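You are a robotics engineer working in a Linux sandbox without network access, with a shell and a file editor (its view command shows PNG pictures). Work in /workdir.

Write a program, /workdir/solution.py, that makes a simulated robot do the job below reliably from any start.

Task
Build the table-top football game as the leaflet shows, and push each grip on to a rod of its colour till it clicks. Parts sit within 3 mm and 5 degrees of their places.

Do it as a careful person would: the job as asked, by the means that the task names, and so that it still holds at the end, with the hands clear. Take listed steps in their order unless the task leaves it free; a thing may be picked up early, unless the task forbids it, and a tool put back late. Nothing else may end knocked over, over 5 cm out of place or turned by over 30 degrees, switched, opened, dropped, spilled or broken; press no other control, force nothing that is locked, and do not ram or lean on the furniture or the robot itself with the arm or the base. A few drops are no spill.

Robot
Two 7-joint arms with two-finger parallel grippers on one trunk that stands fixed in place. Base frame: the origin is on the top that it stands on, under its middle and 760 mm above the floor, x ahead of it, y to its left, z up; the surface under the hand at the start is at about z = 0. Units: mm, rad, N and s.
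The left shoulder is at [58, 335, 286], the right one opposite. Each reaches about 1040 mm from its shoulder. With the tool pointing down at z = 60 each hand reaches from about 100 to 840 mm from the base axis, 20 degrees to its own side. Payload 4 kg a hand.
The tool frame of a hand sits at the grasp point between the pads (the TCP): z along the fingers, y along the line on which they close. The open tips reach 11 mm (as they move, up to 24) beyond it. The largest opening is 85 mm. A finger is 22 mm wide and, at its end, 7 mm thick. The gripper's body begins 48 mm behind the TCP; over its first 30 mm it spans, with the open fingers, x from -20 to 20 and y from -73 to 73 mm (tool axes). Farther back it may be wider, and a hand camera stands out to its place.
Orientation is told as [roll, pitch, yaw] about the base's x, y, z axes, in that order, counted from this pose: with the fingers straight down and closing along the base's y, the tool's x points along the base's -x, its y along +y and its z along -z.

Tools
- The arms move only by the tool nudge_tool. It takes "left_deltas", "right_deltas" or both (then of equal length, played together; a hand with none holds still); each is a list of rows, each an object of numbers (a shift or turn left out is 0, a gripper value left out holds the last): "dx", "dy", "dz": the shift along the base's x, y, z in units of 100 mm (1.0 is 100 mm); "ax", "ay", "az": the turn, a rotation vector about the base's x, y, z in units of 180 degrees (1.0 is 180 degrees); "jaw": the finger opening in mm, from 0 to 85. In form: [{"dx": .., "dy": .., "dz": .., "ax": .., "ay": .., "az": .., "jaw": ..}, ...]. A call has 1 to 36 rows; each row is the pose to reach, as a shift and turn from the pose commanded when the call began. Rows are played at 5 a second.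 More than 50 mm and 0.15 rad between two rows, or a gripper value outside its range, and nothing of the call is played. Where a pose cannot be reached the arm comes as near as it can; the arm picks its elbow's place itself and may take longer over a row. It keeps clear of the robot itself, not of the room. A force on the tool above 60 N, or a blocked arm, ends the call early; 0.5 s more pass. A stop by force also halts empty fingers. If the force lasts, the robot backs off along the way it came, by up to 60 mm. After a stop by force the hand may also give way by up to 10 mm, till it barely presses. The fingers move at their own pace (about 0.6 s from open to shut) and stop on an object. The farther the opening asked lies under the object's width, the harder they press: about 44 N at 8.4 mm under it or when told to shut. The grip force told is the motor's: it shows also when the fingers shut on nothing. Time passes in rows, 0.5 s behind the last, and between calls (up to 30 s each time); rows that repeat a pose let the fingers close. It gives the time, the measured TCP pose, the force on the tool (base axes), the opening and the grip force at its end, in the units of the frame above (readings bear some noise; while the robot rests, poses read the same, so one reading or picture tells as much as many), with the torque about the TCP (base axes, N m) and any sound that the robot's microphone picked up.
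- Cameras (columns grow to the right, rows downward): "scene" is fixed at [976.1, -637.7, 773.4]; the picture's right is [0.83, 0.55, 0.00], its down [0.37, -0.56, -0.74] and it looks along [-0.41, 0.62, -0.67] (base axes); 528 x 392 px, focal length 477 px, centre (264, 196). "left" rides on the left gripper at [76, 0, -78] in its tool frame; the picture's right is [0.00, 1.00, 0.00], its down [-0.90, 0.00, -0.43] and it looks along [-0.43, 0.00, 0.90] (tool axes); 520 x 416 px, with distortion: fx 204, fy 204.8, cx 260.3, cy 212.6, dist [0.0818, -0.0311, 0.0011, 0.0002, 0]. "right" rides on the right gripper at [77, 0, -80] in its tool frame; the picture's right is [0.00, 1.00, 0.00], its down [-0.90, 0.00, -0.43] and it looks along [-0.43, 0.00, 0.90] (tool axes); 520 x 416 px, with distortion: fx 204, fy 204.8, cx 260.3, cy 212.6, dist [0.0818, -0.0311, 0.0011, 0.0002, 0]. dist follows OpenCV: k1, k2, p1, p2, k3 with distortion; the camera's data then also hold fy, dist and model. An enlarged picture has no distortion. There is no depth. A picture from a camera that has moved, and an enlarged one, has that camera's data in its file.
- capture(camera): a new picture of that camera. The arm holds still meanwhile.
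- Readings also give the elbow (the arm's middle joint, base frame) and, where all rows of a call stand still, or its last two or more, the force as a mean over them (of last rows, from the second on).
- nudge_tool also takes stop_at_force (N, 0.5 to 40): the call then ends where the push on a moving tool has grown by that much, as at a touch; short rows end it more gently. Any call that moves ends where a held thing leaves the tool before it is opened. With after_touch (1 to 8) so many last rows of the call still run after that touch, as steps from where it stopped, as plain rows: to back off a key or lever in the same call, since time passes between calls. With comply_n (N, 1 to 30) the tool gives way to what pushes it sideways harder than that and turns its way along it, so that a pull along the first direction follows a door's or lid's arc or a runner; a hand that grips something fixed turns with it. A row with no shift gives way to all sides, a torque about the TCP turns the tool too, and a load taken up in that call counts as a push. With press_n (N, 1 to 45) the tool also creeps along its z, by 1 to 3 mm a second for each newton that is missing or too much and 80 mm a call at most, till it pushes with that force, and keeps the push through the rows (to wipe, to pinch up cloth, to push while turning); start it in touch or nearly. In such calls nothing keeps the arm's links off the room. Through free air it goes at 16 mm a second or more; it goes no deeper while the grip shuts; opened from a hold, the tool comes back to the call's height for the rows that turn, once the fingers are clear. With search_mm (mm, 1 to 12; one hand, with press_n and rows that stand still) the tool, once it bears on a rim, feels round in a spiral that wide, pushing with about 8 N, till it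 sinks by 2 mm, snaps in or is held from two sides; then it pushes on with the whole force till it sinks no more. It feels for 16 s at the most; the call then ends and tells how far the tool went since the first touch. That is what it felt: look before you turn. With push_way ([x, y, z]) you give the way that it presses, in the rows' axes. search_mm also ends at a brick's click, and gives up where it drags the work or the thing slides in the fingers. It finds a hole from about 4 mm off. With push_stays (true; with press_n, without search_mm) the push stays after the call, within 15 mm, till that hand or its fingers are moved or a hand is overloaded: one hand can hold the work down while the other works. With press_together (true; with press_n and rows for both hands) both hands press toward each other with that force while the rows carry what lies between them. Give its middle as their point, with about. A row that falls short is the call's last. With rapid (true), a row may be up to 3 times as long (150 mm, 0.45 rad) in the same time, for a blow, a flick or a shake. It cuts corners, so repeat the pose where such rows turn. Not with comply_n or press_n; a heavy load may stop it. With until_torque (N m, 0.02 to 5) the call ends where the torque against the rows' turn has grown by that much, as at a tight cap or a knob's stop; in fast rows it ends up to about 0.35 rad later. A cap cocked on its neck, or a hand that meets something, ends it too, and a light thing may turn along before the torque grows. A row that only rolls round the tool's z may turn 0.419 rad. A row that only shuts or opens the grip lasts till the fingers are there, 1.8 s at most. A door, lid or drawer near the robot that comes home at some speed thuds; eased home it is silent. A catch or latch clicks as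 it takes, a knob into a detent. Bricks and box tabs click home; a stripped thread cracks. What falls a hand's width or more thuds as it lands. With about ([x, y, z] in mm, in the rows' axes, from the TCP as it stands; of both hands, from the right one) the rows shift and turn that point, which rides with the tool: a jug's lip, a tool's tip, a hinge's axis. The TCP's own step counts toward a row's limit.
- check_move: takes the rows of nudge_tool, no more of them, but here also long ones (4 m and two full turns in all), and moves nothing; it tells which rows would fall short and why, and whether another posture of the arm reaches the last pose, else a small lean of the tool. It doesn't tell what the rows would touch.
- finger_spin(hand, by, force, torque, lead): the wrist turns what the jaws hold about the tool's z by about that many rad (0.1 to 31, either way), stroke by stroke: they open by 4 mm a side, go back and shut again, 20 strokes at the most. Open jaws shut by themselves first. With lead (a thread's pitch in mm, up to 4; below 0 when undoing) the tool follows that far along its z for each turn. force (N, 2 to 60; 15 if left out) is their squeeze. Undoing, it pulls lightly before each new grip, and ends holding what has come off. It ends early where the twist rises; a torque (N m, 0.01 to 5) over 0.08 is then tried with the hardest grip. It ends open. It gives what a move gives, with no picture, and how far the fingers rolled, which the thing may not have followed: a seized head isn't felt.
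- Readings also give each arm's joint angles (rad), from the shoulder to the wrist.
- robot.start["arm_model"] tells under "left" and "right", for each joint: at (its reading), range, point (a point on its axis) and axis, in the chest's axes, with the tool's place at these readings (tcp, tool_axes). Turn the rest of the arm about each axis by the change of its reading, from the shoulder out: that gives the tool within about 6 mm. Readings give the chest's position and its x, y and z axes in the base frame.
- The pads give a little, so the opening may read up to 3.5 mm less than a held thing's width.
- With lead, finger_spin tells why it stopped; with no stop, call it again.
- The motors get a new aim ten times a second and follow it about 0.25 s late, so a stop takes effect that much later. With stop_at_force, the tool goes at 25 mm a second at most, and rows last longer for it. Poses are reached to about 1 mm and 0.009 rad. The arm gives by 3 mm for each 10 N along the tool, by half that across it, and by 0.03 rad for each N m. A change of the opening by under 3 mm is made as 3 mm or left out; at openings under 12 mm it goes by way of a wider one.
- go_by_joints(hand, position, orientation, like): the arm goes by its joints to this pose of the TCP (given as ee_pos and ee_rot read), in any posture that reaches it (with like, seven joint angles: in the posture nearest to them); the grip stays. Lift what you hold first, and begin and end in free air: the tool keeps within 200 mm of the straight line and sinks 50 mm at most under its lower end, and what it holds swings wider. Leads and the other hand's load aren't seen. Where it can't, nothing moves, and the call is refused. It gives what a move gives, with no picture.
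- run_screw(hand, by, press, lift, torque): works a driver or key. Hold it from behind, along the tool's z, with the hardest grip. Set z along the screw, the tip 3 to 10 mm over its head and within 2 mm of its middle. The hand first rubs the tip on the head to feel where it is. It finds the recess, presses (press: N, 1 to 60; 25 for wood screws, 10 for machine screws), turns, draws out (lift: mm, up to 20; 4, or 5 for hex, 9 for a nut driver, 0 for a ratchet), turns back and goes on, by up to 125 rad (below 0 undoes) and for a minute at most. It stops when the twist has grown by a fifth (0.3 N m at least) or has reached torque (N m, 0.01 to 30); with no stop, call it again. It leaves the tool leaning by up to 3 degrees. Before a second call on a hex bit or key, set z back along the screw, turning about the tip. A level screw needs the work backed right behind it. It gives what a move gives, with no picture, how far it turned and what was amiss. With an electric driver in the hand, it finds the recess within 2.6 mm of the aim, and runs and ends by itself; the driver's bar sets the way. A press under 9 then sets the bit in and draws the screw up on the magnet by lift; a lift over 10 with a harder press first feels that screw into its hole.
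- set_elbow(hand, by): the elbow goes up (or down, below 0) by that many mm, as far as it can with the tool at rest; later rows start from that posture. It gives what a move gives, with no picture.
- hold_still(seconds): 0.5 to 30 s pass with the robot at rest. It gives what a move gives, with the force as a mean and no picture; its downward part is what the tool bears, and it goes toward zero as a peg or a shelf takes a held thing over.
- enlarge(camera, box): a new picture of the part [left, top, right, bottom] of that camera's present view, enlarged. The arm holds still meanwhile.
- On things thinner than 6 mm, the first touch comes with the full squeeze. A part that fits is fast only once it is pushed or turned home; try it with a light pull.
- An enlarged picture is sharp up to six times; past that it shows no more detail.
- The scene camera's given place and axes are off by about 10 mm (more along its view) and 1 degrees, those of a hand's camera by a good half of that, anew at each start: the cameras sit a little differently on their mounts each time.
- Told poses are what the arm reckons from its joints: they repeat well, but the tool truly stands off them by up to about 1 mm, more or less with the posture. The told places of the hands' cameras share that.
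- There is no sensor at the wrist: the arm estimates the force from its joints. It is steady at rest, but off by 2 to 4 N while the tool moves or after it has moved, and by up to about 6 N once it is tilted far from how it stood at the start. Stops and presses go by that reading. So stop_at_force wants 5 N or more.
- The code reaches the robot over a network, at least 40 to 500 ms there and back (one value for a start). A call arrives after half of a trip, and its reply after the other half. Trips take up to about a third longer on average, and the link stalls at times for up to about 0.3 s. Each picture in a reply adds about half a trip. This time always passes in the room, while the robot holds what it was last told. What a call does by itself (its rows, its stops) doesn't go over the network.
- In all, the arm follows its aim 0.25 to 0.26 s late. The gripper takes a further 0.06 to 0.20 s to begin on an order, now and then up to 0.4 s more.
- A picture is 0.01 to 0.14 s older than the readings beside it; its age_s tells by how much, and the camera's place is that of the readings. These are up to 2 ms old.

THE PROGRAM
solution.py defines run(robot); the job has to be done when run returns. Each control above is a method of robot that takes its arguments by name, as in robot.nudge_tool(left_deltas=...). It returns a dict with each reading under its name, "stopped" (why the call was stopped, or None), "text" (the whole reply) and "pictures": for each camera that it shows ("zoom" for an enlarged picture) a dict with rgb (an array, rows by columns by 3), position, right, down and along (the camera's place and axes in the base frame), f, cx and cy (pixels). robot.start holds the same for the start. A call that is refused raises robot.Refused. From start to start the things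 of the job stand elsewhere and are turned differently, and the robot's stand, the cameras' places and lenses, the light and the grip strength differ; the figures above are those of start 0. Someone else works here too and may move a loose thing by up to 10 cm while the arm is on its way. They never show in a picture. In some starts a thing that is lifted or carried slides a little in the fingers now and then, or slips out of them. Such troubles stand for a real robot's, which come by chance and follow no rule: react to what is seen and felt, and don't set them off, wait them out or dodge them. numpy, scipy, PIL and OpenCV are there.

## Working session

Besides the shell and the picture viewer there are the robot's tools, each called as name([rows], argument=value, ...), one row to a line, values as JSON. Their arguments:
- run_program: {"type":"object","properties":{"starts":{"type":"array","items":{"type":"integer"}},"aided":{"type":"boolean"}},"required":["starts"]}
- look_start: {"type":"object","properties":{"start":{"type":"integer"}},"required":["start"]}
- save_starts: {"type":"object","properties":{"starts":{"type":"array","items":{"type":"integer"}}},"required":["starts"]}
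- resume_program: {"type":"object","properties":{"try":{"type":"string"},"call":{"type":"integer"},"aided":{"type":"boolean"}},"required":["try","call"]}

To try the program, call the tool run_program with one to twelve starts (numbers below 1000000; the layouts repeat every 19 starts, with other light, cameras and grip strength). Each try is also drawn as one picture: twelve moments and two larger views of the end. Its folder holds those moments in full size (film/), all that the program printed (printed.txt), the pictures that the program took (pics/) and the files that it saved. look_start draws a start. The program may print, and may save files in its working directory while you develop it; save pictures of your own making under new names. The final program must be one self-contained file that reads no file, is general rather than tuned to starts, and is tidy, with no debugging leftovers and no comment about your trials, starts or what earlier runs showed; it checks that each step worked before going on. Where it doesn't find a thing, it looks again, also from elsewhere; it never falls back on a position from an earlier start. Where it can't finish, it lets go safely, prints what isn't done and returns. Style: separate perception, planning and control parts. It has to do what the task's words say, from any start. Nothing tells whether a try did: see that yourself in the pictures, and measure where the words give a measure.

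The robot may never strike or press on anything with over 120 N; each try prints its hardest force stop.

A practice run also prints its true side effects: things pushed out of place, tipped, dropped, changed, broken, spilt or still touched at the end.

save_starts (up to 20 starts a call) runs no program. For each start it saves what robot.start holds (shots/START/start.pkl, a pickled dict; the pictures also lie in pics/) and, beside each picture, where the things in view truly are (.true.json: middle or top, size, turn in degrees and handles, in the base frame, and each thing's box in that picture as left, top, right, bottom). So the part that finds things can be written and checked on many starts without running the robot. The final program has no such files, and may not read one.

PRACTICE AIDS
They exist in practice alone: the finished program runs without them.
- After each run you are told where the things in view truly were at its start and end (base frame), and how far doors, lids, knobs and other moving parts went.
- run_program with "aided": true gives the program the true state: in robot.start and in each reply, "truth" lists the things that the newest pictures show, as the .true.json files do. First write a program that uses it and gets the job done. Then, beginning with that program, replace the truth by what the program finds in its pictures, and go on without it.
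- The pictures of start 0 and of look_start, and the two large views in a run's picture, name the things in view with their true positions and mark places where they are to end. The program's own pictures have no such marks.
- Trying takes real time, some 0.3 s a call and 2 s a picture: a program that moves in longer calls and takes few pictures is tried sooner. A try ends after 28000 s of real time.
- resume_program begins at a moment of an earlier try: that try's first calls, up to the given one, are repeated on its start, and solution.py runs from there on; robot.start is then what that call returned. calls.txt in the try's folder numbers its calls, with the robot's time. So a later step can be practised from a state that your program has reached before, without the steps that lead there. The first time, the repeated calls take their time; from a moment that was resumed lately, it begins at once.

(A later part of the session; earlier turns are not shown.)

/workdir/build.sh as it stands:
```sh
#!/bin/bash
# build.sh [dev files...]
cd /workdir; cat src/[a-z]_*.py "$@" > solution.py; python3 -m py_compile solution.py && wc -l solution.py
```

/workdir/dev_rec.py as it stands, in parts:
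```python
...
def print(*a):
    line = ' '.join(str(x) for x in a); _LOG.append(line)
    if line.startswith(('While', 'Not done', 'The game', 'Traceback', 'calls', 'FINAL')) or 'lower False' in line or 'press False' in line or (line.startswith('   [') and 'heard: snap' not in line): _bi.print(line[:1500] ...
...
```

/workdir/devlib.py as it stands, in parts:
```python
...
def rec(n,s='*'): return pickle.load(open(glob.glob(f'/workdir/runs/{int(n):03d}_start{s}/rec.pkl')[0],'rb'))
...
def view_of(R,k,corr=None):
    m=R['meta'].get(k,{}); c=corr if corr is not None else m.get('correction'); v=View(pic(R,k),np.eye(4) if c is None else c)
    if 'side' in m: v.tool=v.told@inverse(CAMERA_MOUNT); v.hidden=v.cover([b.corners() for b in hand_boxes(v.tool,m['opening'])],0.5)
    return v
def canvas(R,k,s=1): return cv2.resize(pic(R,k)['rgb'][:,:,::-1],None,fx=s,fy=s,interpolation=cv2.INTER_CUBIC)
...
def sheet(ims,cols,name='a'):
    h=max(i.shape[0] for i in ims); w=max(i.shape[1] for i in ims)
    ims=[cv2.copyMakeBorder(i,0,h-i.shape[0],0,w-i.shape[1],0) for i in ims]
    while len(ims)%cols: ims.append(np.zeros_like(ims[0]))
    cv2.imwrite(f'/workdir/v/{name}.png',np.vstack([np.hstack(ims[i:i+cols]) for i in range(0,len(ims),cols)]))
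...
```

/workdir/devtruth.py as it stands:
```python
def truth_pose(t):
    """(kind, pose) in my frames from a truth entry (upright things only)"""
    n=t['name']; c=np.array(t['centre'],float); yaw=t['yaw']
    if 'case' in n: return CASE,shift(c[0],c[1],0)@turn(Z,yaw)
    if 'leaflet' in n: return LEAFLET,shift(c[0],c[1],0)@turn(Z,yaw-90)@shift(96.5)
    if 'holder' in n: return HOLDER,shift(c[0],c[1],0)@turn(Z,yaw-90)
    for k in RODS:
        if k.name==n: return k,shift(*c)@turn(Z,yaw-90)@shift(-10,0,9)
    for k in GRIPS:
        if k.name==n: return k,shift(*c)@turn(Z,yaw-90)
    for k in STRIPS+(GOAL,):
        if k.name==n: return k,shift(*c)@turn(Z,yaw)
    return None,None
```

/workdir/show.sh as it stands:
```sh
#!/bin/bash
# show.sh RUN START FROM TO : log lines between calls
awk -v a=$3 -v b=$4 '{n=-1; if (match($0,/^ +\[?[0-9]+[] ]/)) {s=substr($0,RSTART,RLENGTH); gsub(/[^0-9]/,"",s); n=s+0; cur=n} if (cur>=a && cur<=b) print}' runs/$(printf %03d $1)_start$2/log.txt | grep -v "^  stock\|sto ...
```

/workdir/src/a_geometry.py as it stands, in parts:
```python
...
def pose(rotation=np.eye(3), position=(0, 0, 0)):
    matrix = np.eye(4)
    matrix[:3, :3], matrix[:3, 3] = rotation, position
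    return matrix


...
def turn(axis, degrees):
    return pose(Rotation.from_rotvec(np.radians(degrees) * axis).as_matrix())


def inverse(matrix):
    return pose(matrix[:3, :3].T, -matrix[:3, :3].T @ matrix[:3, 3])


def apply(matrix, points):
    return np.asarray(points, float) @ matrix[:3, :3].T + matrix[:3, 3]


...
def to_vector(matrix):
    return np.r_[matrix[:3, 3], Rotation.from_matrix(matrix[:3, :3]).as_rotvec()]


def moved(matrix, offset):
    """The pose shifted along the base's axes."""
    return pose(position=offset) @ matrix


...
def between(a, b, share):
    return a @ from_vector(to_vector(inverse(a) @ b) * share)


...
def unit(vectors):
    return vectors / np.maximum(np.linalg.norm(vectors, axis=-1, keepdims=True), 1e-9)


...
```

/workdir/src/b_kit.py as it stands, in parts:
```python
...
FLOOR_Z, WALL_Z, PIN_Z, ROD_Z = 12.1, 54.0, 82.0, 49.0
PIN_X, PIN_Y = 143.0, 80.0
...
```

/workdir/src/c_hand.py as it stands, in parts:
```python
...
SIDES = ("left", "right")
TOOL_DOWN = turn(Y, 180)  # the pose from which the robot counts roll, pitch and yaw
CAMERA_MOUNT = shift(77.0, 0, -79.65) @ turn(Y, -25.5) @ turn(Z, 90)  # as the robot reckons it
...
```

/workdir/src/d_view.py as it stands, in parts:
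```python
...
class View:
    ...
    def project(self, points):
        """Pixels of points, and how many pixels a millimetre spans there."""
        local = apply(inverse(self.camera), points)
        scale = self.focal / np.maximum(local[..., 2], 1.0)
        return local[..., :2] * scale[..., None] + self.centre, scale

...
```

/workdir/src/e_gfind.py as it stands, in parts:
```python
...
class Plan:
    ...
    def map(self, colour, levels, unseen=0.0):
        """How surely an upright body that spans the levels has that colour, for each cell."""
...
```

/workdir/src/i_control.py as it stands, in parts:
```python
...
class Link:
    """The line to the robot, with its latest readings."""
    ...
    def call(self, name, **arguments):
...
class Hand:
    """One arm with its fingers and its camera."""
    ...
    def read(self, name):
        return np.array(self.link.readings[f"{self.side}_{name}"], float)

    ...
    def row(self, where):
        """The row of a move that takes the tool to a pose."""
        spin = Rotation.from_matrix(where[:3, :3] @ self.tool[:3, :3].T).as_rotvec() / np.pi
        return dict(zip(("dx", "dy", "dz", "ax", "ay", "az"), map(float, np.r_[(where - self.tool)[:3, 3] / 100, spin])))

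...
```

View /workdir/runs/021_start13/film.png

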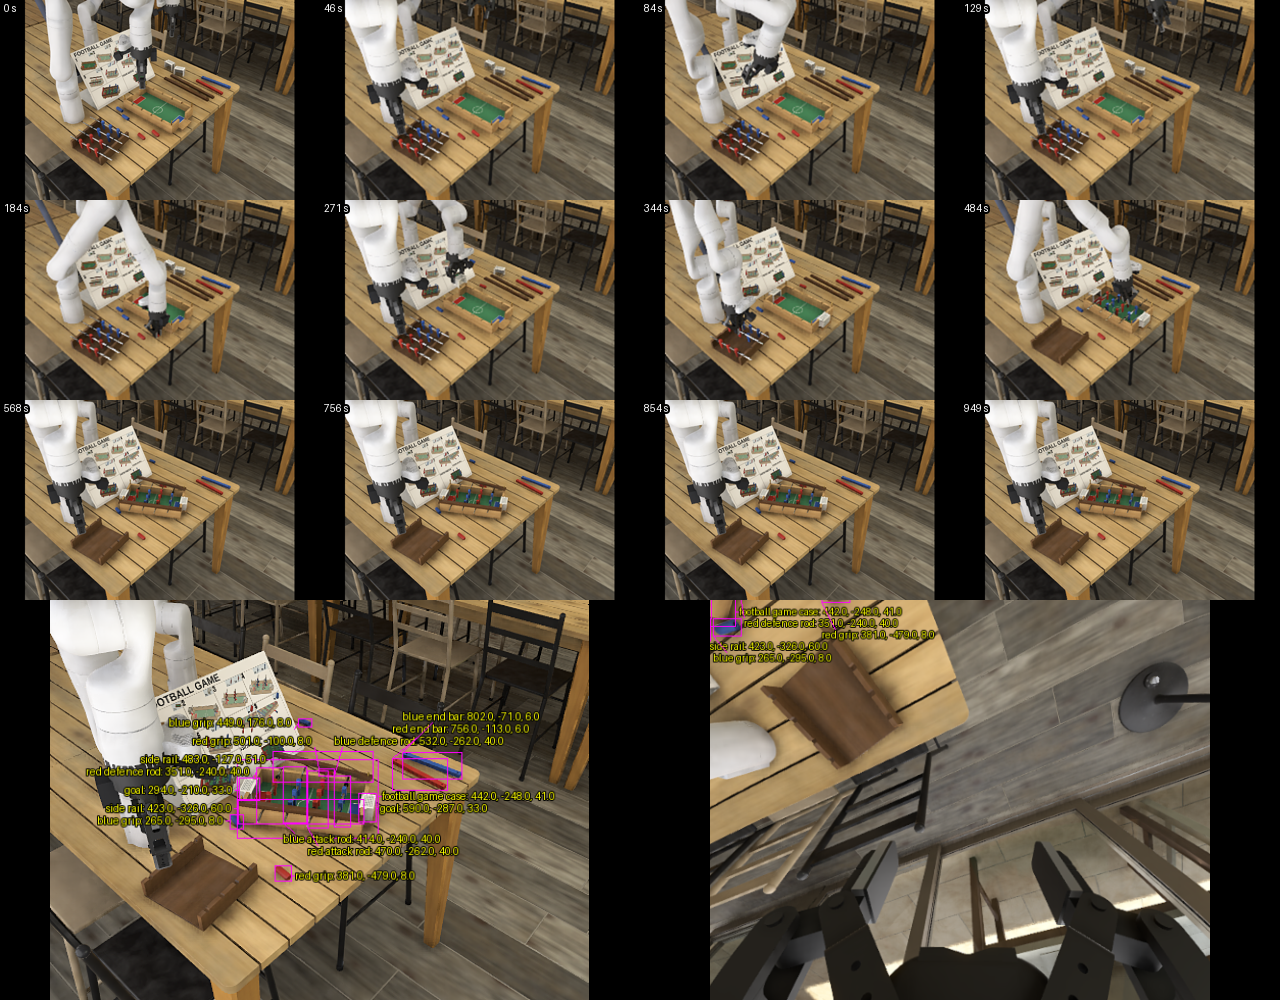

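```bash
cd /workdir && cat > t_track.py <<'E'
exec(open('devlib.py').read())
def sensed(r,side): return pose(Rotation.from_euler("xyz", r[side+"_ee_rot"]).as_matrix(), r[side+"_ee_pos"]) @ TOOL_DOWN
def track(R):
    cmd={s:sensed(R['start'],s) for s in SIDES}
    for k,(n,kw,r) in enumerate(R['log'],1):
        if isinstance(r,str): continue
        if n=='go_by_joints':
            s=kw['hand']; cmd[s]=pose(Rotation.from_euler("xyz", kw['orientation']).as_matrix(), kw['position']) @ TOOL_DOWN
            yield k,n,s,cmd[s],sensed(r,s),None,r
        if n=='nudge_tool':
            for s in SIDES:
                rows=kw.get(s+'_deltas')
                if rows:
                    w=rows[-1]; d=np.array([w[a] for a in ('dx','dy','dz')])*100; rv=np.array([w[a] for a in ('ax','ay','az')])*np.pi
                    cmd[s]=pose(Rotation.from_rotvec(rv).as_matrix()@cmd[s][:3,:3],cmd[s][:3,3]+d)
                    if r['stopped']: cmd[s]=sensed(r,s)
                    yield k,n+('*' if 'stop_at_force' in kw else ''),s,cmd[s],sensed(r,s),np.r_[d,rv*1000],r
if __name__=='__main__':
    R=rec(sys.argv[1],sys.argv[2])
    for k,n,s,c,m,d,r in track(R):
        if int(sys.argv[3])<=k<=int(sys.argv[4]):
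            e=np.r_[(m-c)[:3,3],Rotation.from_matrix(m[:3,:3]@c[:3,:3].T).as_rotvec()*1000]
            print(k,n[:5]+n[-1],s[0],'err',e.round(1),'move',None if d is None else d.round(0),'STOP' if r['stopped'] else '')
E
python3 t_track.py 21 13 150 198
```

```text
150 nudgel r err [-0.4  0.2 -0.7  2.4 -5.4  1.1] move [  0.   1. -53. -14.   8.  -0.] 
151 nudge* r err [ 0.4  0.6  2.2 -0.4 -5.6  0.8] move [  0.  -0. -17.   0.   0.   0.] 
152 nudgel r err [ 0.2  0.6  2.1 -0.4 -5.6  0.8] move [0. 0. 0. 0. 0. 0.] 
153 nudgel r err [ 0.2  0.2  0.  -0.3  2.1  1.8] move [-11. -12.  94.   0.   0.   0.] 
154 nudgel r err [ 0.3  0.2 -0.4  0.4  2.9  2. ] move [0. 0. 0. 0. 0. 0.] 
156 go_bys r err [-0.  -0.3  0.  -1.7  0.6 -0. ] move None 
158 nudge* r err [-0.4 -0.   0.  -0.6 -0.8  1.7] move [-15.  13. -92.   0.  -3.   1.] 
159 nudgel r err [-0.5 -0.1  0.1 -0.6 -0.8  1.7] move [0. 0. 0. 0. 0. 0.] 
160 nudgel r err [-0.2 -0.   0.1 -0.6 -0.8  1.7] move [ 0.  0. 70.  0.  0.  0.] 
161 nudgel r err [ 0.1  0.2  0.2 -4.4  1.3  2.5] move [ 138.   85.   40.  301. -312. 2707.] 
162 nudgel r err [-0.6  0.3 -0.  -1.1 -1.3  2.2] move [  97.   60.  -34.  -20. -364. 1872.] 
164 nudgel r err [-0.3  0.2 -0.3  2.3  1.4 -3. ] move [ 31. -26.   0.   3.   3.   1.] 
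166 nudgel r err [-0.5  0.1 -0.1  2.2 -0.2  1.8] move [  0.  -0. -54.  -1.  -6.   5.] 
167 nudge* r err [-0.2  0.4  0.5 -0.   1.7  0.8] move [  0.   0. -17.   0.   0.   0.] 
168 nudgel r err [ 0.   0.2 -0.  -1.3  0.3  0.4] move [0. 0. 0. 0. 0. 0.] 
169 nudgel r err [-0.2  0.3  0.   0.2 -1.   0.4] move [-13. -15.  93.   0.   0.   0.] 
170 nudgel r err [-0.2  0.1  0.4 -1.3  0.3  0.4] move [0. 0. 0. 0. 0. 0.] 
172 go_bys r err [-0.4 -0.1 -0.1  3.  -0.1 -0.2] move None 
174 nudge* r err [ 0.   0.1 -0.1 -2.6 -1.7  0.1] move [  3.  -1. -95.  -3.   0.  -0.] 
175 nudgel r err [ 0.1  0.2  0.1 -2.6 -1.7  0.1] move [0. 0. 0. 0. 0. 0.] 
176 nudgel r err [-0.1  0.2  0.2 -2.6 -1.7  0.1] move [ 0. -0. 45.  0.  0.  0.] 
177 nudgel r err [ 0.4 -0.1  0.6  3.  -1.3  0.1] move [-297. -216.  145.    3.    1.   68.] 
179 nudgel r err [-0.   0.2 -0.8  1.3 -0.2  1.9] move [ 86. -23. -91.   0.   0.   0.] 
181 nudgel r err [ 0.4 -0.2 -0.6 -2.   3.2  3.5] move [-0.  0. -7. -4. -4. -2.] 
182 nudge* r err [-0.4  0.1 -0.3 -2.   3.2  2.5] move [  0.   0. -37.   0.   0.   0.] 
183 nudgel r err [-0.2 -0.   0.  -3.3  1.7  2.5] move [0. 0. 0. 0. 0. 0.] 
184 nudgel r err [ 0.2  0.1  0.  -3.3  1.7  2.5] move [-0.  0. 95.  0.  0.  0.] 
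185 nudgel r err [ 0.1  0.2 -0.1 -3.3  1.7  3.5] move [0. 0. 0. 0. 0. 0.] 
187 go_bys r err [ 0.1  0.5  0.4  1.5 -1.6  1.4] move None 
189 nudge* r err [-0.2 -0.1 -0.7  4.2  1.5  0.3] move [  3.  -1. -95.  -3.  -0.   1.] 
190 nudgel r err [ 0.4 -0.   0.1 -1.6 -2.5  0.3] move [0. 0. 0. 0. 0. 0.] 
191 nudgel r err [ 0.1  0.2  0.  -0.1 -1.1  0.3] move [ 0. -0. 45.  0.  0.  0.] 
192 nudgel r err [-0.3 -0.5 -0.2  3.3 -1.6  1.9] move [-173.  -57.  145.    3.    1.  101.] 
194 nudgel r err [-0.2  0.1 -0.4  5.6 -0.1  1.8] move [ 33. -83. -90.  -3.   2.  -1.] 
196 nudgel r err [-0.2  0.5 -0.1  0.1 -1.1  0.2] move [  1.  -1. -10.  -1.  -2.  -4.] 
197 nudge* r err [0. 0. 0. 0. 0. 0.] move [ -0.   0. -37.  -0.  -0.   0.] STOP
198 nudgel r err [ 0.6  0.3 -1.1 12.4  1.1 -4.7] move [ 0. -1. 37. 13.  3.  2.] 
```

```bash
cd /workdir && python3 - <<'E'
exec(open('t_track.py').read().split("if __name__")[0])
for n,s in ((21,13),(21,8),(21,16),(20,1)):
    R=rec(n,s); last={}; D={'left':[],'right':[]}
    for k,(nm,kw,r) in enumerate(R['log'],1):
        if isinstance(r,str): continue
        if 'left_ee_pos' in r: last=r
        if nm=='enlarge' and kw['camera'] in SIDES:
            p=r['pictures']['zoom']; axes=np.column_stack([p["right"], p["down"], p["along"]])
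            told=pose(Rotation.from_matrix(axes).as_matrix(), p["position"])
            t=told@inverse(CAMERA_MOUNT); m=sensed(last,kw['camera'])
            D[kw['camera']].append(np.r_[to_vector(inverse(m)@t)*[1,1,1,1e3,1e3,1e3],(t-m)[:3,3]])
    for side in SIDES: print(n,s,side,np.mean(D[side],0),np.std(D[side],0))
print([k for k in R['log'][100][2].keys()], R['log'][100][0])
for k in range(100,110): print(R['log'][k][0], list(R['log'][k][2].keys()))
E
```

```text
21 13 left [ 0.41  0.38 -0.29 -0.27 -0.74  0.23 -0.48 -0.53  0.36] [0.51 0.51 0.25 1.37 0.96 0.87 0.28 0.45 0.23]
21 13 right [-0.08  0.34 -0.06  0.06  0.27  0.25  0.14 -0.99 -0.09] [0.79 0.62 0.29 1.38 1.61 1.05 0.27 0.3  0.24]
21 8 left [-0.49 -0.12 -0.4   0.45 -0.16  0.14 -1.04  0.42  0.32] [0.63 0.77 0.29 1.26 1.04 0.81 0.19 0.18 0.24]
21 8 right [-0.61  0.01 -0.    0.5  -0.09  0.1  -1.17 -0.65 -0.17] [0.97 0.75 0.27 1.11 1.12 0.69 0.2  0.19 0.25]
21 16 left [-0.08  0.33 -0.17  0.32  0.7   0.25 -0.36 -0.66  0.22] [0.58 0.48 0.25 0.97 0.98 0.61 0.23 0.24 0.24]
21 16 right [ 0.16  0.29  0.1   0.29  0.29 -0.12  0.5  -0.96 -0.13] [0.56 0.9  0.33 0.86 0.89 0.77 0.21 0.24 0.27]
20 1 left [-0.34 -0.48 -0.32  0.33  0.49  0.59 -0.02  1.12  0.27] [0.62 0.75 0.24 0.87 1.09 0.51 0.2  0.2  0.18]
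20 1 right [-0.3  -0.33  0.21  0.04  0.46  0.8  -1.02  0.88 -0.25] [0.95 0.86 0.28 0.97 1.05 0.57 0.14 0.17 0.2 ]
['stopped', 'text', '1.73 times; it has an f, cx and cy of its own', 'truth', 'pictures'] enlarge
enlarge ['stopped', 'text', '1.73 times; it has an f, cx and cy of its own', 'truth', 'pictures']
go_by_joints ['stopped', 'text', 'time', 'left_ee_pos', 'left_ee_rot', 'left_ft_force', 'left_torque', 'left_width', 'left_gripper_force', 'left_joint angles', 'left_elbow', 'right_ee_pos', 'right_ee_rot', 'right_ft_force', 'right_torque', 'right_width', 'right_gripper_force', 'right_joint angles', 'right_elbow', 'chest position', 'chest axes', 'truth']
enlarge ['stopped', 'text', '1.78 times; it has an f, cx and cy of its own', 'truth', 'pictures']
nudge_tool ['stopped', 'text', 'time', 'left_ee_pos', 'left_ee_rot', 'left_ft_force', 'left_torque', 'left_width', 'left_gripper_force', 'left_joint angles', 'left_elbow', 'right_ee_pos', 'right_ee_rot', 'right_ft_force', 'right_torque', 'right_width', 'right_gripper_force', 'right_joint angles', 'right_elbow', "right joints allow a turn about the tool's z of", 'chest position', 'chest axes', 'truth']
nudge_tool ['stopped', 'text', 'time', 'left_ee_pos', 'left_ee_rot', 'left_ft_force', 'left_mean force', 'left_torque', 'left_width', 'left_gripper_force', 'left_joint angles', 'left_elbow', 'right_ee_pos', 'right_ee_rot', 'right_ft_force', 'right_mean force', 'right_torque', 'right_width', 'right_gripper_force', 'right_joint angles', 'right_elbow', "right joints allow a turn about the tool's z of", 'chest position', 'chest axes', 'truth']
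nudge_tool ['stopped', 'text', 'time', 'left_ee_pos', 'left_ee_rot', 'left_ft_force', 'left_torque', 'left_width', 'left_gripper_force', 'left_joint angles', 'left_elbow', 'right_ee_pos', 'right_ee_rot', 'right_ft_force', 'right_torque', 'right_width', 'right_gripper_force', 'right_joint angles', 'right_elbow', "right joints allow a turn about the tool's z of", 'chest position', 'chest axes', 'truth']
nudge_tool ['stopped', 'text', 'time', 'left_ee_pos', 'left_ee_rot', 'left_ft_force', 'left_torque', 'left_width', 'left_gripper_force', 'left_joint angles', 'left_elbow', 'right_ee_pos', 'right_ee_rot', 'right_ft_force', 'right_torque', 'right_width', 'right_gripper_force', 'right_joint angles', 'right_elbow', "right joints allow a turn about the tool's z of", 'chest position', 'chest axes', 'truth']
enlarge ['stopped', 'text', '1.87 times; it has an f, cx and cy of its own', 'truth', 'pictures']
enlarge ['stopped', 'text', '1.18 times; it has an f, cx and cy of its own', 'truth', 'pictures']
nudge_tool ['stopped', 'text', 'time', 'left_ee_pos', 'left_ee_rot', 'left_ft_force', 'left_torque', 'left_width', 'left_gripper_force', 'left_joint angles', 'left_elbow', 'right_ee_pos', 'right_ee_rot', 'right_ft_force', 'right_torque', 'right_width', 'right_gripper_force', 'right_joint angles', 'right_elbow', "right joints allow a turn about the tool's z of", 'chest position', 'chest axes', 'truth']
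```

View /workdir/v/a.png

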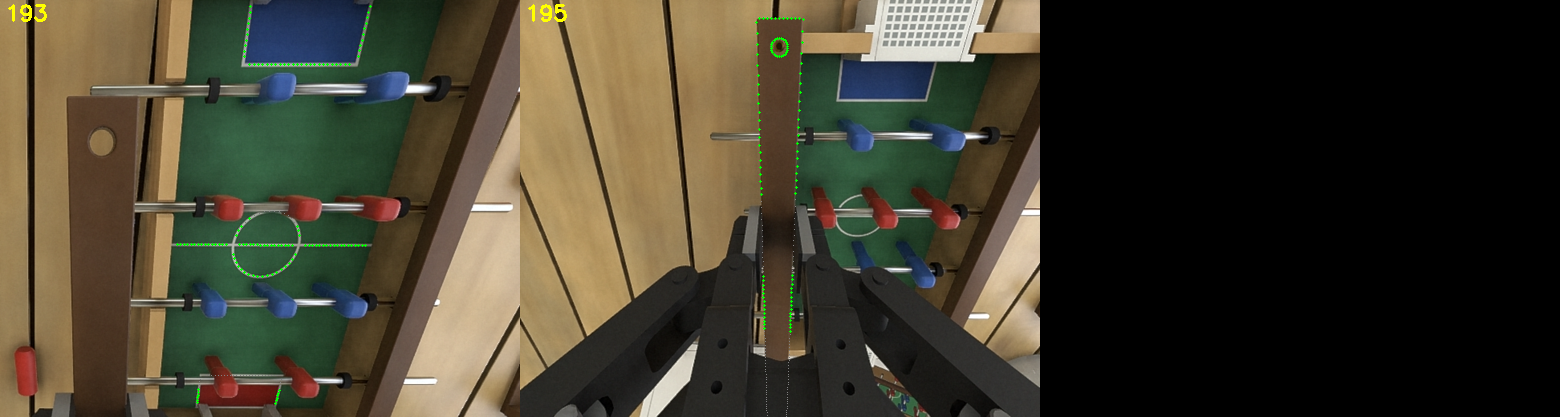

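```bash
cd /workdir && python3 - <<'E'
exec(open('t_track.py').read().split("if __name__")[0])
for n,s in ((21,13),(21,8),(21,16),(20,1)):
    R=rec(n,s); T=list(track(R)); D=[]
    for k,(nm,kw,r) in enumerate(R['log'],1):
        if isinstance(r,str): continue
        if nm=='enlarge' and kw['camera']=='right':
            p=r['pictures']['zoom']; axes=np.column_stack([p["right"], p["down"], p["along"]])
            told=pose(Rotation.from_matrix(axes).as_matrix(), p["position"])
            t=told@inverse(CAMERA_MOUNT); c=[x for x in T if x[0]<k and x[2]=='right']
            if not c: continue
            g=max(i for i,x in enumerate(c) if x[1]=='go_by_joints' or i==0)
            if any(x[6]['stopped'] for x in c[g:]): continue
            c=c[-1][3]
            D.append(np.r_[(t-c)[:3,3],Rotation.from_matrix(t[:3,:3]@c[:3,:3].T).as_rotvec()*1000])
    D=np.array(D); print(n,s,len(D),np.median(D,0),1.48*np.median(np.abs(D-np.median(D,0)),0), np.abs(D).max(0))
E
```

```text
21 13 79 [ 0.18 -0.83 -0.12  0.37  0.75  0.48] [0.26 0.31 0.17 2.2  2.43 2.53] [0.9  1.61 0.64 5.65 4.84 6.1 ]
21 8 62 [-1.   -0.6  -0.28  0.96  0.23 -0.89] [0.32 0.27 0.35 2.29 2.25 2.81] [1.69 1.4  0.87 7.   5.3  7.33]
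21 16 69 [ 0.46 -0.88 -0.21  0.54 -1.68 -0.  ] [0.31 0.29 0.41 2.59 2.49 2.72] [1.11 1.57 1.41 4.96 5.52 5.52]
20 1 57 [-1.06  0.91 -0.28  0.97 -1.3  -0.93] [0.27 0.33 0.36 2.16 2.59 2.99] [1.59 1.6  0.94 5.89 7.03 5.63]
```

```bash
cd /workdir && ls runs/021_start13/pics | sed -n 1,30p; ls runs/021_start13/pics | wc -l; ls runs/021_start13/pics | tail -3; cat runs/021_start13/pics/$(ls runs/021_start13/pics | grep json | sed -n 40p); sed -n 190,200p runs/021_start13/calls.txt | cut -c1-200
```

```text
000_left.json
000_left.png
000_right.json
000_right.png
000_scene.json
000_scene.png
007_scene.json
007_scene.png
010_zoom.json
010_zoom.png
015_zoom.json
015_zoom.png
018_zoom.json
018_zoom.png
021_zoom.json
021_zoom.png
025_zoom.json
025_zoom.png
029_zoom.json
029_zoom.png
032_zoom.json
032_zoom.png
035_zoom.json
035_zoom.png
037_zoom.json
037_zoom.png
040_zoom.json
040_zoom.png
043_zoom.json
043_zoom.png
252
393_zoom.png
395_zoom.json
395_zoom.png
{"position": [420.5, -397.1, 197.6], "right": [-0.749, 0.6626, -0.004], "down": [0.5232, 0.5952, 0.61], "along": [0.4065, 0.4547, -0.7924], "f": 258.4, "cx": 246.3, "cy": 260.8, "age_s": 0.02}190 535.5 s nudge_tool
191 537.6 s nudge_tool
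192 541.1 s nudge_tool
193 541.5 s enlarge
194 543.8 s nudge_tool
195 544.1 s enlarge
196 545.9 s nudge_tool
197 548.8 s nudge_tool
198 550.8 s nudge_tool
199 553.9 s nudge_tool
200 555.3 s nudge_tool
```

```bash
cd /workdir && cat > dev_exp1.py <<'E'

def run(robot):
    np.set_printoptions(precision=2, suppress=True, linewidth=220)
    link = Link(robot); h = Hand(link, "right"); rng = np.random.default_rng(1)
    def true():
        r = link.call("enlarge", camera="right", box=[200, 150, 290, 222]); p = r["pictures"]["zoom"]
        return pose(Rotation.from_matrix(np.column_stack([p["right"], p["down"], p["along"]])).as_matrix(), p["position"]) @ inverse(CAMERA_MOUNT)
    def err(a, b): return np.r_[(a - b)[:3, 3], Rotation.from_matrix(a[:3, :3] @ b[:3, :3].T).as_rotvec() * 1000]
    cmd = h.sensed(); base = cmd.copy()
    def go(where, n, tag, **o):
        nonlocal cmd
        h.tool = cmd
        r = link.call("nudge_tool", right_deltas=[h.row(between(cmd, where, (i + 1) / n)) for i in range(n)], **o); cmd = where
        t = true(); print(tag.ljust(8), err(t, cmd), ' sensed-true', err(h.sensed(), t), list(r.get("pictures", {}))); return t
    for k in range(5):
        aim = moved(base, (rng.uniform(-60, 60), rng.uniform(-60, 60), 60)) @ turn(Z, rng.uniform(-30, 30))
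        t = go(aim, 10, "far")
        t = go(moved(cmd, (0, 0, -10)), 3, "down10")
        e = err(t, cmd); t0 = cmd
        t = go(pose(Rotation.from_rotvec(-e[3:] / 1000).as_matrix() @ cmd[:3, :3], cmd[:3, 3] - e[:3] * [1, 1, 0]), 1, "correct"); print('     left', err(t, t0))
        t = go(moved(cmd, (0, 0, -8)), 2, "down8", stop_at_force=9)
        t = go(moved(cmd, (0, 0, -30)), 8, "down30", stop_at_force=9)
        t = go(cmd, 1, "still")
        print()
E
./build.sh dev_exp1.py
```

```text
2012 solution.py
```

run_program(starts=[0], aided=true)

```text
start 0: the program ran to its end; ended at 62 s after 60 calls; force stops 0; side effects: none; picture: runs/022_start0/film.png
truly, at the start (base frame, mm): football game case middle [525.0, 25.0, 41.0], turned 90.0 degrees; red defence rod middle [443.0, -338.0, 34.0], turned 96.0 degrees; blue attack rod middle [414.0, -251.0, 34.0], turned -84.0 degrees; red attack rod middle [447.0, -383.0, 34.0], turned 96.0 degrees; blue defence rod middle [419.0, -295.0, 34.0], turned -84.0 degrees; goal middle [334.0, 385.0, 21.0], turned 104.0 degrees; side rail middle [684.0, 91.0, 6.0], turned -74.0 degrees; red end bar middle [599.0, 367.0, 6.0], turned 174.0 degrees; goal middle [438.0, 404.0, 21.0], turned 79.0 degrees; side rail middle [530.0, 311.0, 6.0], turned 178.0 degrees; blue end bar middle [607.0, 428.0, 6.0], turned -171.0 degrees; red grip middle [700.0, -101.0, 8.0], turned 97.0 degrees; blue grip middle [403.0, -161.0, 8.0], turned -83.0 degrees; red grip middle [668.0, -196.0, 8.0], turned 80.0 degrees; blue grip middle [371.0, -40.0, 8.0], turned -79.0 degrees; rod holder middle [431.0, -317.0, 23.0], turned 96.0 degrees
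truly, at the end (base frame, mm): football game case middle [525.0, 25.0, 41.0], turned 90.0 degrees; red defence rod middle [443.0, -338.0, 34.0], turned 96.0 degrees; blue attack rod middle [414.0, -251.0, 34.0], turned -84.0 degrees; red attack rod middle [447.0, -383.0, 34.0], turned 96.0 degrees; blue defence rod middle [419.0, -295.0, 34.0], turned -84.0 degrees; goal middle [334.0, 385.0, 21.0], turned 104.0 degrees; side rail middle [684.0, 91.0, 6.0], turned -74.0 degrees; red end bar middle [599.0, 367.0, 6.0], turned 174.0 degrees; goal middle [438.0, 404.0, 21.0], turned 79.0 degrees; side rail middle [530.0, 311.0, 6.0], turned 178.0 degrees; blue end bar middle [607.0, 428.0, 6.0], turned -171.0 degrees; red grip middle [700.0, -101.0, 8.0], turned 97.0 degrees; blue grip middle [403.0, -161.0, 8.0], turned -83.0 degrees; red grip middle [668.0, -196.0, 8.0], turned 80.0 degrees; blue grip middle [371.0, -40.0, 8.0], turned -79.0 degrees; football game leaflet middle [235.0, 36.0, 133.0], turned 89.0 degrees
3 0.53 0.21 2.87 2.07 3.19]  sensed-true [-0.87 -0.65  0.09  0.95  0.25 -1.49] []
correct  [ 1.2   0.52  0.15 -1.49 -0.82 -2.22]  sensed-true [-1.01 -0.71  0.15  1.67 -1.34  0.12] []
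     left [ 0.18 -0.01  0.15 -4.36 -2.89 -5.41]
down8    [ 0.98  1.   -0.08 -1.55 -0.53 -2.51]  sensed-true [-0.59 -0.39 -0.02  1.58  0.37  0.4 ] []
down30   [ 0.57  0.58 -0.19 -1.58 -0.31 -2.62]  sensed-true [-0.57 -0.38 -0.01  1.61  0.15  0.52] []
still    [ 0.59  0.7   0.03 -1.49 -0.6  -2.5 ]  sensed-true [-0.5  -0.39 -0.03  1.53  0.43  0.4 ] []

far      [ 0.62  0.95  0.5  -0.05 -0.71 -1.87]  sensed-true [-0.94 -0.45 -0.    0.05  0.71 -0.19] []
down10   [ 0.97  0.62 -0.24 -0.25 -0.12 -2.01]  sensed-true [-1.1  -1.03  0.34  0.25  0.12 -0.05] []
correct  [ 1.28  0.84 -0.   -0.49 -0.73 -4.19]  sensed-true [-1.34 -0.72  0.3   0.24  0.61  0.11] []
     left [ 0.31  0.21 -0.   -0.24 -0.61 -2.18]
down8    [ 0.65  0.5   0.36 -0.17 -0.22 -3.65]  sensed-true [-1.1  -0.58 -0.26 -0.09  0.11 -0.43] []
down30   [ 1.24  0.41  0.15  0.09 -0.18 -3.89]  sensed-true [-0.59 -0.89 -0.35  1.66 -0.04 -0.19] []
still    [ 1.16  0.5   0.37 -0.15 -0.4  -3.75]  sensed-true [-0.51 -0.78 -0.17 -0.1   0.29 -0.33] []

far      [ 0.57  0.97 -0.69 -0.62 -0.72 -4.99]  sensed-true [-0.98 -0.69  0.09  0.53 -1.28 -0.06] []
down10   [ 1.14  0.3   0.07 -0.1  -0.28 -5.19]  sensed-true [-0.34 -0.82 -0.07  0.1   0.28  0.13] []
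correct  [ 1.16  0.73  0.33 -0.75 -1.26 -1.51]  sensed-true [-0.93 -0.46  0.07  0.58 -1.03  0.27] []
     left [ 0.02  0.43  0.33 -0.66 -0.97  3.68]
down8    [ 0.99  0.74 -0.13 -0.46 -0.48 -1.75]  sensed-true [-0.86 -0.46  0.03  0.36  0.19  0.51] []
down30   [ 0.81  0.57 -0.32 -0.36 -0.66 -1.46]  sensed-true [-0.88 -0.49 -0.28  0.27  0.37  0.22] []
still    [ 0.83  0.67 -0.2  -0.39 -0.97 -1.32]  sensed-true [-0.8  -0.8   0.1   0.3   0.69  0.08] []

far      [ 0.82  0.4  -0.68  0.23 -3.54 -2.18]  sensed-true [-0.69 -0.51 -0.02  2.34  1.01  0.09] []
down10   [ 0.5   1.12 -0.39  0.58 -3.28 -2.25]  sensed-true [-0.57 -1.03  0.09  0.03  0.34 -1.84] []
correct  [ 0.99  0.28 -0.24 -3.93  0.94 -3.91]  sensed-true [-1.26 -0.97 -0.06 -0.43 -0.15 -0.42] []
     left [ 0.49 -0.84 -0.24 -4.51  4.23 -1.67]
down8    [ 1.01  0.5   0.09 -3.81  0.63 -3.81]  sensed-true [-0.98 -0.29  0.01 -0.55  0.16 -0.52] []
down30   [ 0.44  0.72 -0.08 -3.67  0.22 -3.74]  sensed-true [-0.81 -0.71 -0.22  1.27  0.98 -0.6 ] []
still    [ 0.37  0.69  0.04 -3.9  -0.03 -3.79]  sensed-true [-0.83 -0.78  0.06 -0.25 -0.15 -0.53] []
```

```bash
cd /workdir && python3 - <<'E'
exec(open('t_track.py').read().split("if __name__")[0])
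R=rec(21,13); T=list(track(R))
for k,(nm,kw,r) in enumerate(R['log'],1):
    if isinstance(r,str) or not 100<k<200: continue
    if nm=='enlarge' and kw['camera']=='right':
        p=r['pictures']['zoom']; axes=np.column_stack([p["right"], p["down"], p["along"]])
        told=pose(Rotation.from_matrix(axes).as_matrix(), p["position"])
        t=told@inverse(CAMERA_MOUNT); c=[x for x in T if x[0]<k and x[2]=='right'][-1]
        E=lambda m:Rotation.from_matrix((m@TOOL_DOWN)[:3,:3]).as_euler('xyz',degrees=True)
        print(k,c[1][:5],'cmd',c[3][:3,3],E(c[3]),' true',t[:3,3]-[0.14,-0.95,-0.1],E(t))
E
```

```text
105 nudge cmd [ 589.01 -417.26  141.49] [ -0.13  -0.91 138.13]  true [ 588.88 -417.01  141.45] [ -0.1   -0.81 138.23]
107 go_by cmd [ 214.23 -542.08  153.31] [  0.01   0.   143.51]  true [ 214.25 -541.54  153.45] [  0.17   0.07 143.44]
114 nudge cmd [ 375.95 -266.6   134.86] [ 0.16 -0.15 48.5 ]  true [ 376.   -266.7   134.94] [ 0.24 -0.07 48.49]
115 nudge cmd [ 375.95 -266.6   134.86] [ 0.16 -0.15 48.5 ]  true [ 375.98 -266.72  134.81] [ 0.25 -0.05 48.48]
121 nudge cmd [ 375.81 -266.35  159.9 ] [ 0.26 -0.13 49.08]  true [ 376.28 -266.46  160.05] [ 0.26 -0.   48.92]
123 go_by cmd [ 183.11 -575.16  152.92] [  0.01 -12.01 143.46]  true [ 182.92 -575.12  153.38] [  0.02 -12.05 143.22]
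128 nudge cmd [ 452.2  -300.41  136.32] [  0.12 -12.06  48.77]  true [ 452.08 -300.21  136.08] [  0.36 -12.17  48.84]
130 nudge cmd [ 481.74 -327.14  136.46] [ -0.16 -12.01  48.45]  true [ 481.48 -327.43  135.94] [ -0.24 -12.09  48.55]
136 nudge cmd [ 468.32 -340.88  159.42] [ -0.33 -11.65  48.88]  true [ 468.59 -341.08  159.05] [ -0.48 -11.65  48.66]
138 go_by cmd [ 263.91 -466.82  152.95] [  0.   -12.01 143.55]  true [ 264.26 -466.66  152.7 ] [ -0.02 -12.13 143.55]
143 nudge cmd [ 436.31 -287.37  136.54] [  0.09 -11.99  48.51]  true [ 436.24 -287.12  136.32] [  0.15 -11.95  48.42]
144 nudge cmd [ 436.31 -287.37  136.54] [  0.09 -11.99  48.51]  true [ 436.23 -287.21  136.53] [  0.13 -11.95  48.45]
148 nudge cmd [ 437.72 -286.48  137.01] [  0.02 -11.08  48.61]  true [ 437.58 -286.47  136.88] [  0.01 -10.98  48.59]
149 nudge cmd [ 437.72 -286.48  137.01] [  0.02 -11.08  48.61]  true [ 437.59 -286.46  136.89] [  0.01 -10.99  48.59]
155 nudge cmd [ 426.6  -298.27  160.39] [ -0.14 -10.18  48.61]  true [ 426.67 -298.01  160.13] [  0.04 -10.13  48.63]
157 go_by cmd [ 258.63 -519.16  152.98] [ -0.01  12.   -36.7 ]  true [ 258.88 -519.44  152.53] [ -0.14  12.15 -36.66]
163 nudge cmd [ 477.99 -360.91  136.42] [   0.01   11.97 -131.53]  true [ 477.92 -360.74  136.43] [   0.08   12.05 -131.55]
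165 nudge cmd [ 508.61 -387.37  136.45] [  -0.25   11.99 -131.52]  true [ 508.37 -386.99  136.26] [  -0.35   12.03 -131.66]
171 nudge cmd [ 495.85 -402.49  159.06] [   0.07   12.16 -131.18]  true [ 495.68 -402.47  159.3 ] [  -0.02   12.18 -131.13]
173 go_by cmd [ 661.9  -165.32  121.13] [  0.01   0.   134.6 ]  true [ 661.48 -165.1   121.11] [ -0.11  -0.12 134.61]
178 nudge cmd [ 367.63 -381.64  215.88] [  0.06  -0.06 138.48]  true [ 367.35 -381.35  216.27] [ -0.06  -0.16 138.52]
180 nudge cmd [ 453.83 -404.46  124.8 ] [  0.07  -0.07 138.49]  true [ 453.94 -404.34  124.28] [ -0.06  -0.17 138.54]
186 nudge cmd [ 453.12 -404.36  175.68] [  0.08   0.23 138.4 ]  true [ 453.24 -403.75  175.76] [  0.27   0.22 138.53]
188 go_by cmd [ 696.23 -143.56  121.09] [  0.01   0.   132.61]  true [ 696.24 -143.43  121.31] [ -0.07  -0.12 132.66]
193 nudge cmd [ 526.18 -201.7   215.4 ] [  0.03  -0.06 138.49]  true [ 526.48 -202.03  215.42] [ -0.24  -0.2  138.54]
195 nudge cmd [ 559.53 -284.24  125.17] [  0.24  -0.02 138.44]  true [ 559.25 -283.98  125.22] [ -0.    -0.2  138.54]
```

```bash
cd /workdir && python3 - <<'E'
exec(open('devlib.py').read())
best=[]
for n,s in ((21,13),(21,8),(21,16),(20,1),(21,11)):
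    R=rec(n,s); case=None
    for f in R['fits']:
        if f['kind']=='case': case=f['pose']
        if case is None or f['who']=='calibrate': continue
        v=view_of(R,f['call'])
        for x in (-1,1):
            for y in (-1,1):
                p=apply(case,[x*PIN_X,y*PIN_Y,PIN_Z]); px,sc=v.project(p)
                steep=unit(v.eye-p)[2]
                if 30<px[0]<490 and 30<px[1]<380 and sc<20 and not v.hidden[int(px[1]),int(px[0])]: best.append((sc*np.sqrt(1-steep**2),n,s,f['call'],px,sc))
best.sort(key=lambda b:-b[0]); ims=[]; seen=set()
for b in best:
    if b[1:4] in seen: continue
    seen.add(b[1:4]); R=rec(b[1],b[2]); im=canvas(R,b[3]); r=int(10*b[5])
    ims.append(cv2.resize(cv2.getRectSubPix(im,(2*r,2*r),tuple(map(float,b[4]))),(250,250),interpolation=cv2.INTER_CUBIC))
    if len(ims)==12: break
sheet(ims,6)
E
```

```text
(no output)
```

View /workdir/v/a.png

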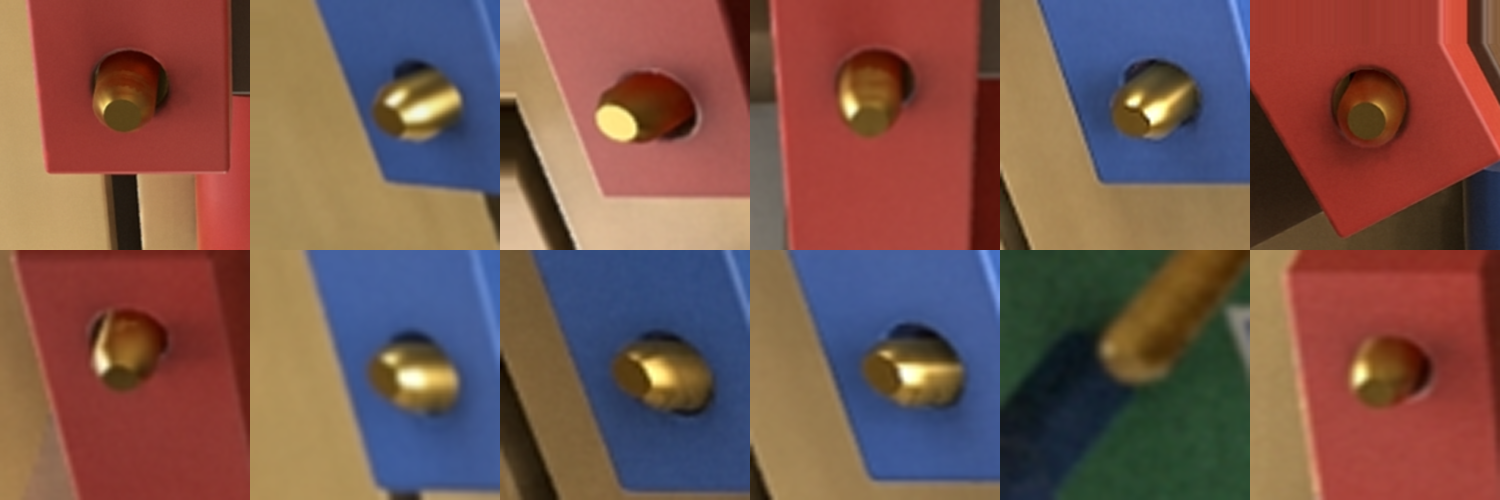

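```bash
cd /workdir && python3 - <<'E'
exec(open('t_track.py').read().split("if __name__")[0])
for n,s in ((21,13),(21,12),(21,8),(21,16),(20,1),(21,11)):
    R=rec(n,s)
    for f in R['fits']:
        if f['who']=='check_load' and f['kind'] in ('side rail','red end bar','blue end bar') and f['reaches'][0]==2:
            k=f['call']; side=R['meta'][k]['side']; a,b=R['log'][k][2],R['log'][k+1][2]
            if isinstance(b,str) or 'stop_at_force' not in R['log'][k+1][1]: continue
            A,B=sensed(a,side),sensed(b,side); Rm=A[:3,:3].T
            print(n,s,k,f['kind'][:8],'torque',Rm@a[side+'_torque'],Rm@b[side+'_torque'],'dF',Rm@(np.array(b[side+'_ft_force'])-a[side+'_ft_force']),'drot',to_vector(inverse(A)@B)[3:]*1e3,'STOP' if b['stopped'] else '')
E
./show.sh 21 12 150 175
```

```text
21 13 180 side rai torque [-0.07 -0.17 -0.07] [-0.33  0.01 -0.04] dF [ 0.21 -2.17 -1.71] drot [-0. -0.  1.] 
21 13 195 side rai torque [-0.11 -0.25 -0.06] [-0.01  0.05 -0.08] dF [-2.52  0.78 -1.1 ] drot [-4.    7.    0.03] STOP
21 12 159 side rai torque [ 0.07  0.07 -0.14] [ 0.1   0.13 -0.04] dF [-0.21  0.35 -0.3 ] drot [-4.    8.   -0.02] STOP
21 12 171 side rai torque [ 0.01 -0.23 -0.  ] [ 0.11 -0.3  -0.02] dF [-0.69  0.35 -0.42] drot [0. 0. 0.] 
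21 12 205 side rai torque [ 0.42  0.03 -0.14] [ 0.38 -0.06 -0.11] dF [0.42 0.28 0.1 ] drot [ 0. -1. -0.] 
21 12 221 side rai torque [ 0.26 -0.02 -0.17] [ 0.12  0.18 -0.01] dF [-2.18 -0.36 -2.21] drot [ 0. -2.  0.] 
21 12 236 blue end torque [-0.1   0.06  0.08] [0.13 0.11 0.01] dF [-0.01  0.07 -1.84] drot [-1.43  0.   -0.82] 
21 12 251 blue end torque [ 0.18 -0.13 -0.01] [ 0.01  0.02 -0.03] dF [ 0.07 -1.06 -2.1 ] drot [0. 2. 0.] 
21 12 267 red end  torque [-0.14 -0.32 -0.21] [-0.22 -0.47  0.09] dF [ 1.09  0.29 -0.69] drot [0. 0. 0.] 
21 8 223 side rai torque [-0.09 -0.01 -0.12] [-0.16  0.02 -0.16] dF [-1.68  0.7  -2.22] drot [-2.01 -4.    1.  ] 
21 8 239 side rai torque [-0.07  0.03 -0.13] [-0.08  0.25 -0.16] dF [-1.01  0.5  -1.19] drot [2. 4. 0.] 
21 8 281 blue end torque [-0.07 -0.05 -0.17] [ 0.06 -0.06 -0.31] dF [0.34 0.7  0.5 ] drot [0. 0. 0.] 
21 8 295 blue end torque [ 0.04  0.08 -0.26] [ 0.1   0.06 -0.14] dF [-0.7   1.01 -2.2 ] drot [0. 0. 0.] 
21 8 310 red end  torque [-0.08 -0.03 -0.12] [-0.08  0.07 -0.05] dF [-0.2  0.6  0.5] drot [-0. -2.  0.] 
21 16 160 side rai torque [ 0.08  0.5  -0.04] [ 0.05  0.14 -0.01] dF [ 1.67 -0.79  0.16] drot [ 0.2  -1.    0.98] 
21 16 175 side rai torque [-0.04 -0.11 -0.12] [ 0.27 -0.32 -0.23] dF [ 1.6   1.3  -1.19] drot [-0. -3.  0.] 
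21 16 190 blue end torque [ 0.09 -0.19 -0.21] [ 0.22  0.17 -0.34] dF [-2.4   0.71 -3.3 ] drot [0. 0. 0.] 
21 16 236 red end  torque [-0.19 -0.12 -0.08] [-0.25 -0.11 -0.07] dF [-0.64 -0.8  -0.04] drot [ 1.12 -0.98  1.67] 
20 1 140 side rai torque [-0.18  0.01  0.06] [ 0.21 -0.06  0.04] dF [ 0.59  0.8  -0.61] drot [0. 0. 0.] 
20 1 155 side rai torque [ 0.01 -0.23  0.05] [-0.32 -0.13  0.07] dF [-1.53 -1.5  -1.37] drot [1.03 3.01 1.99] 
20 1 170 blue end torque [ 0.37 -0.03  0.04] [ 0.2   0.12 -0.05] dF [-0.51 -1.3  -1.19] drot [-0.01  3.   -2.01] 
20 1 185 red end  torque [ 0.31 -0.09 -0.05] [ 0.06 -0.04  0.11] dF [-0.5 -1.9  0.4] drot [-0.08  0.02  9.18] 
21 11 159 side rai torque [-0.01  0.08  0.  ] [ 0.19 -0.13  0.01] dF [0.32 2.19 1.21] drot [0. 0. 0.] 
21 11 176 side rai torque [0.15 0.14 0.19] [0.19 0.07 0.11] dF [-0.4  -0.5  -0.83] drot [1.   3.   0.01] 
21 11 192 blue end torque [-0.07 -0.16 -0.02] [ 0.32 -0.11 -0.01] dF [ 0.48  1.49 -2.71] drot [-0.  2. -0.] 
21 11 207 red end  torque [-0.03 -0.22  0.02] [ 0.13 -0.47  0.07] dF [ 2.1   1.2  -0.07] drot [0. 0. 0.] 
 150 sits blue defence rod s0.76 v0.89 d[-0.6 0.4 -0. -0.4 0. 0.3] err(-0.9 0.3 0.5|0.3)
== fitting the side rail call 150 t 357
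 152 check_loose side rail s0.67 v1.00 d[-0.5 0.4 -0. 0. -0. -0. ] err(-0.4 -0.3 -0.3|0.4)
 took right cost 0.2 lean 0 open +14 width 16.0 to [ 552. -375. 60.]
 157 check_case case s1.00 v0.73 d[ 0.1 0.3 -0.1 0. 0.1 0. ] err(0.0 -0.8 0.3|0.0)
 159 check_load side rail s0.59 v0.55 d[-0. -0.3 0.3 0. 0.1 0.1] err(-66.0 -0.9 -0.0|0.0 tilt 1)
 159 check_load side rail s0.34 v0.44 d[ 1.7 -0.3 17.4 0. 7.7 0.1] err(-64.3 -0.9 17.1|0.0 tilt 1)
 [161 nudge_tool] stopped in row 8 (right hand): the force on the tool changed by as much as was asked; the commanded pose now lies on the row's line, as far along as the
 lower False [-0.93 0.05 44.91] [ 0.5 -0.3 -1.5]
 164 check_case case s1.00 v0.73 d[ 0.1 -0.2 0. 0. 0. 0. ] err(0.1 -1.0 0.3|0.0)
 166 check_load side rail s0.27 v0.61 d[ 0. -0.1 -0.5 0. -0.4 0.1] err(-66.3 -0.9 -2.2|0.2 tilt 7)
 166 check_load side rail s0.35 v0.49 d[ 2.2 -0.8 16.6 0.1 4.3 0.3] err(-64.1 -1.5 14.9|0.4 tilt 7)
While fitting the side rail: the side rail does not sit in the fingers as it should.
 168 check_load side rail s0.41 v0.52 d[ 0. 0.9 -0.4 -0.1 -1. -0.7] err(-66.6 0.4 -1.8|-0.4 tilt 7)
 168 check_load side rail s0.52 v0.74 d[ 0.5 -0.2 -6.1 0. -6.3 -0.1] err(-66.2 -0.7 -7.4|0.3 tilt 7)
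 171 check_load side rail s0.44 v0.51 d[ 0. 1.3 -0.3 -0.1 -0.7 -1.1] err(-65.0 1.0 -2.5|-0.8 tilt 7)
 171 check_load side rail s0.56 v0.76 d[-0.8 -0.2 -8.5 -0. -7. 0. ] err(-65.8 -0.5 -10.6|0.3 tilt 7)
 lower True [-0.55 0.53 -0.55] [ 0.2 -1.6 0.3]
```

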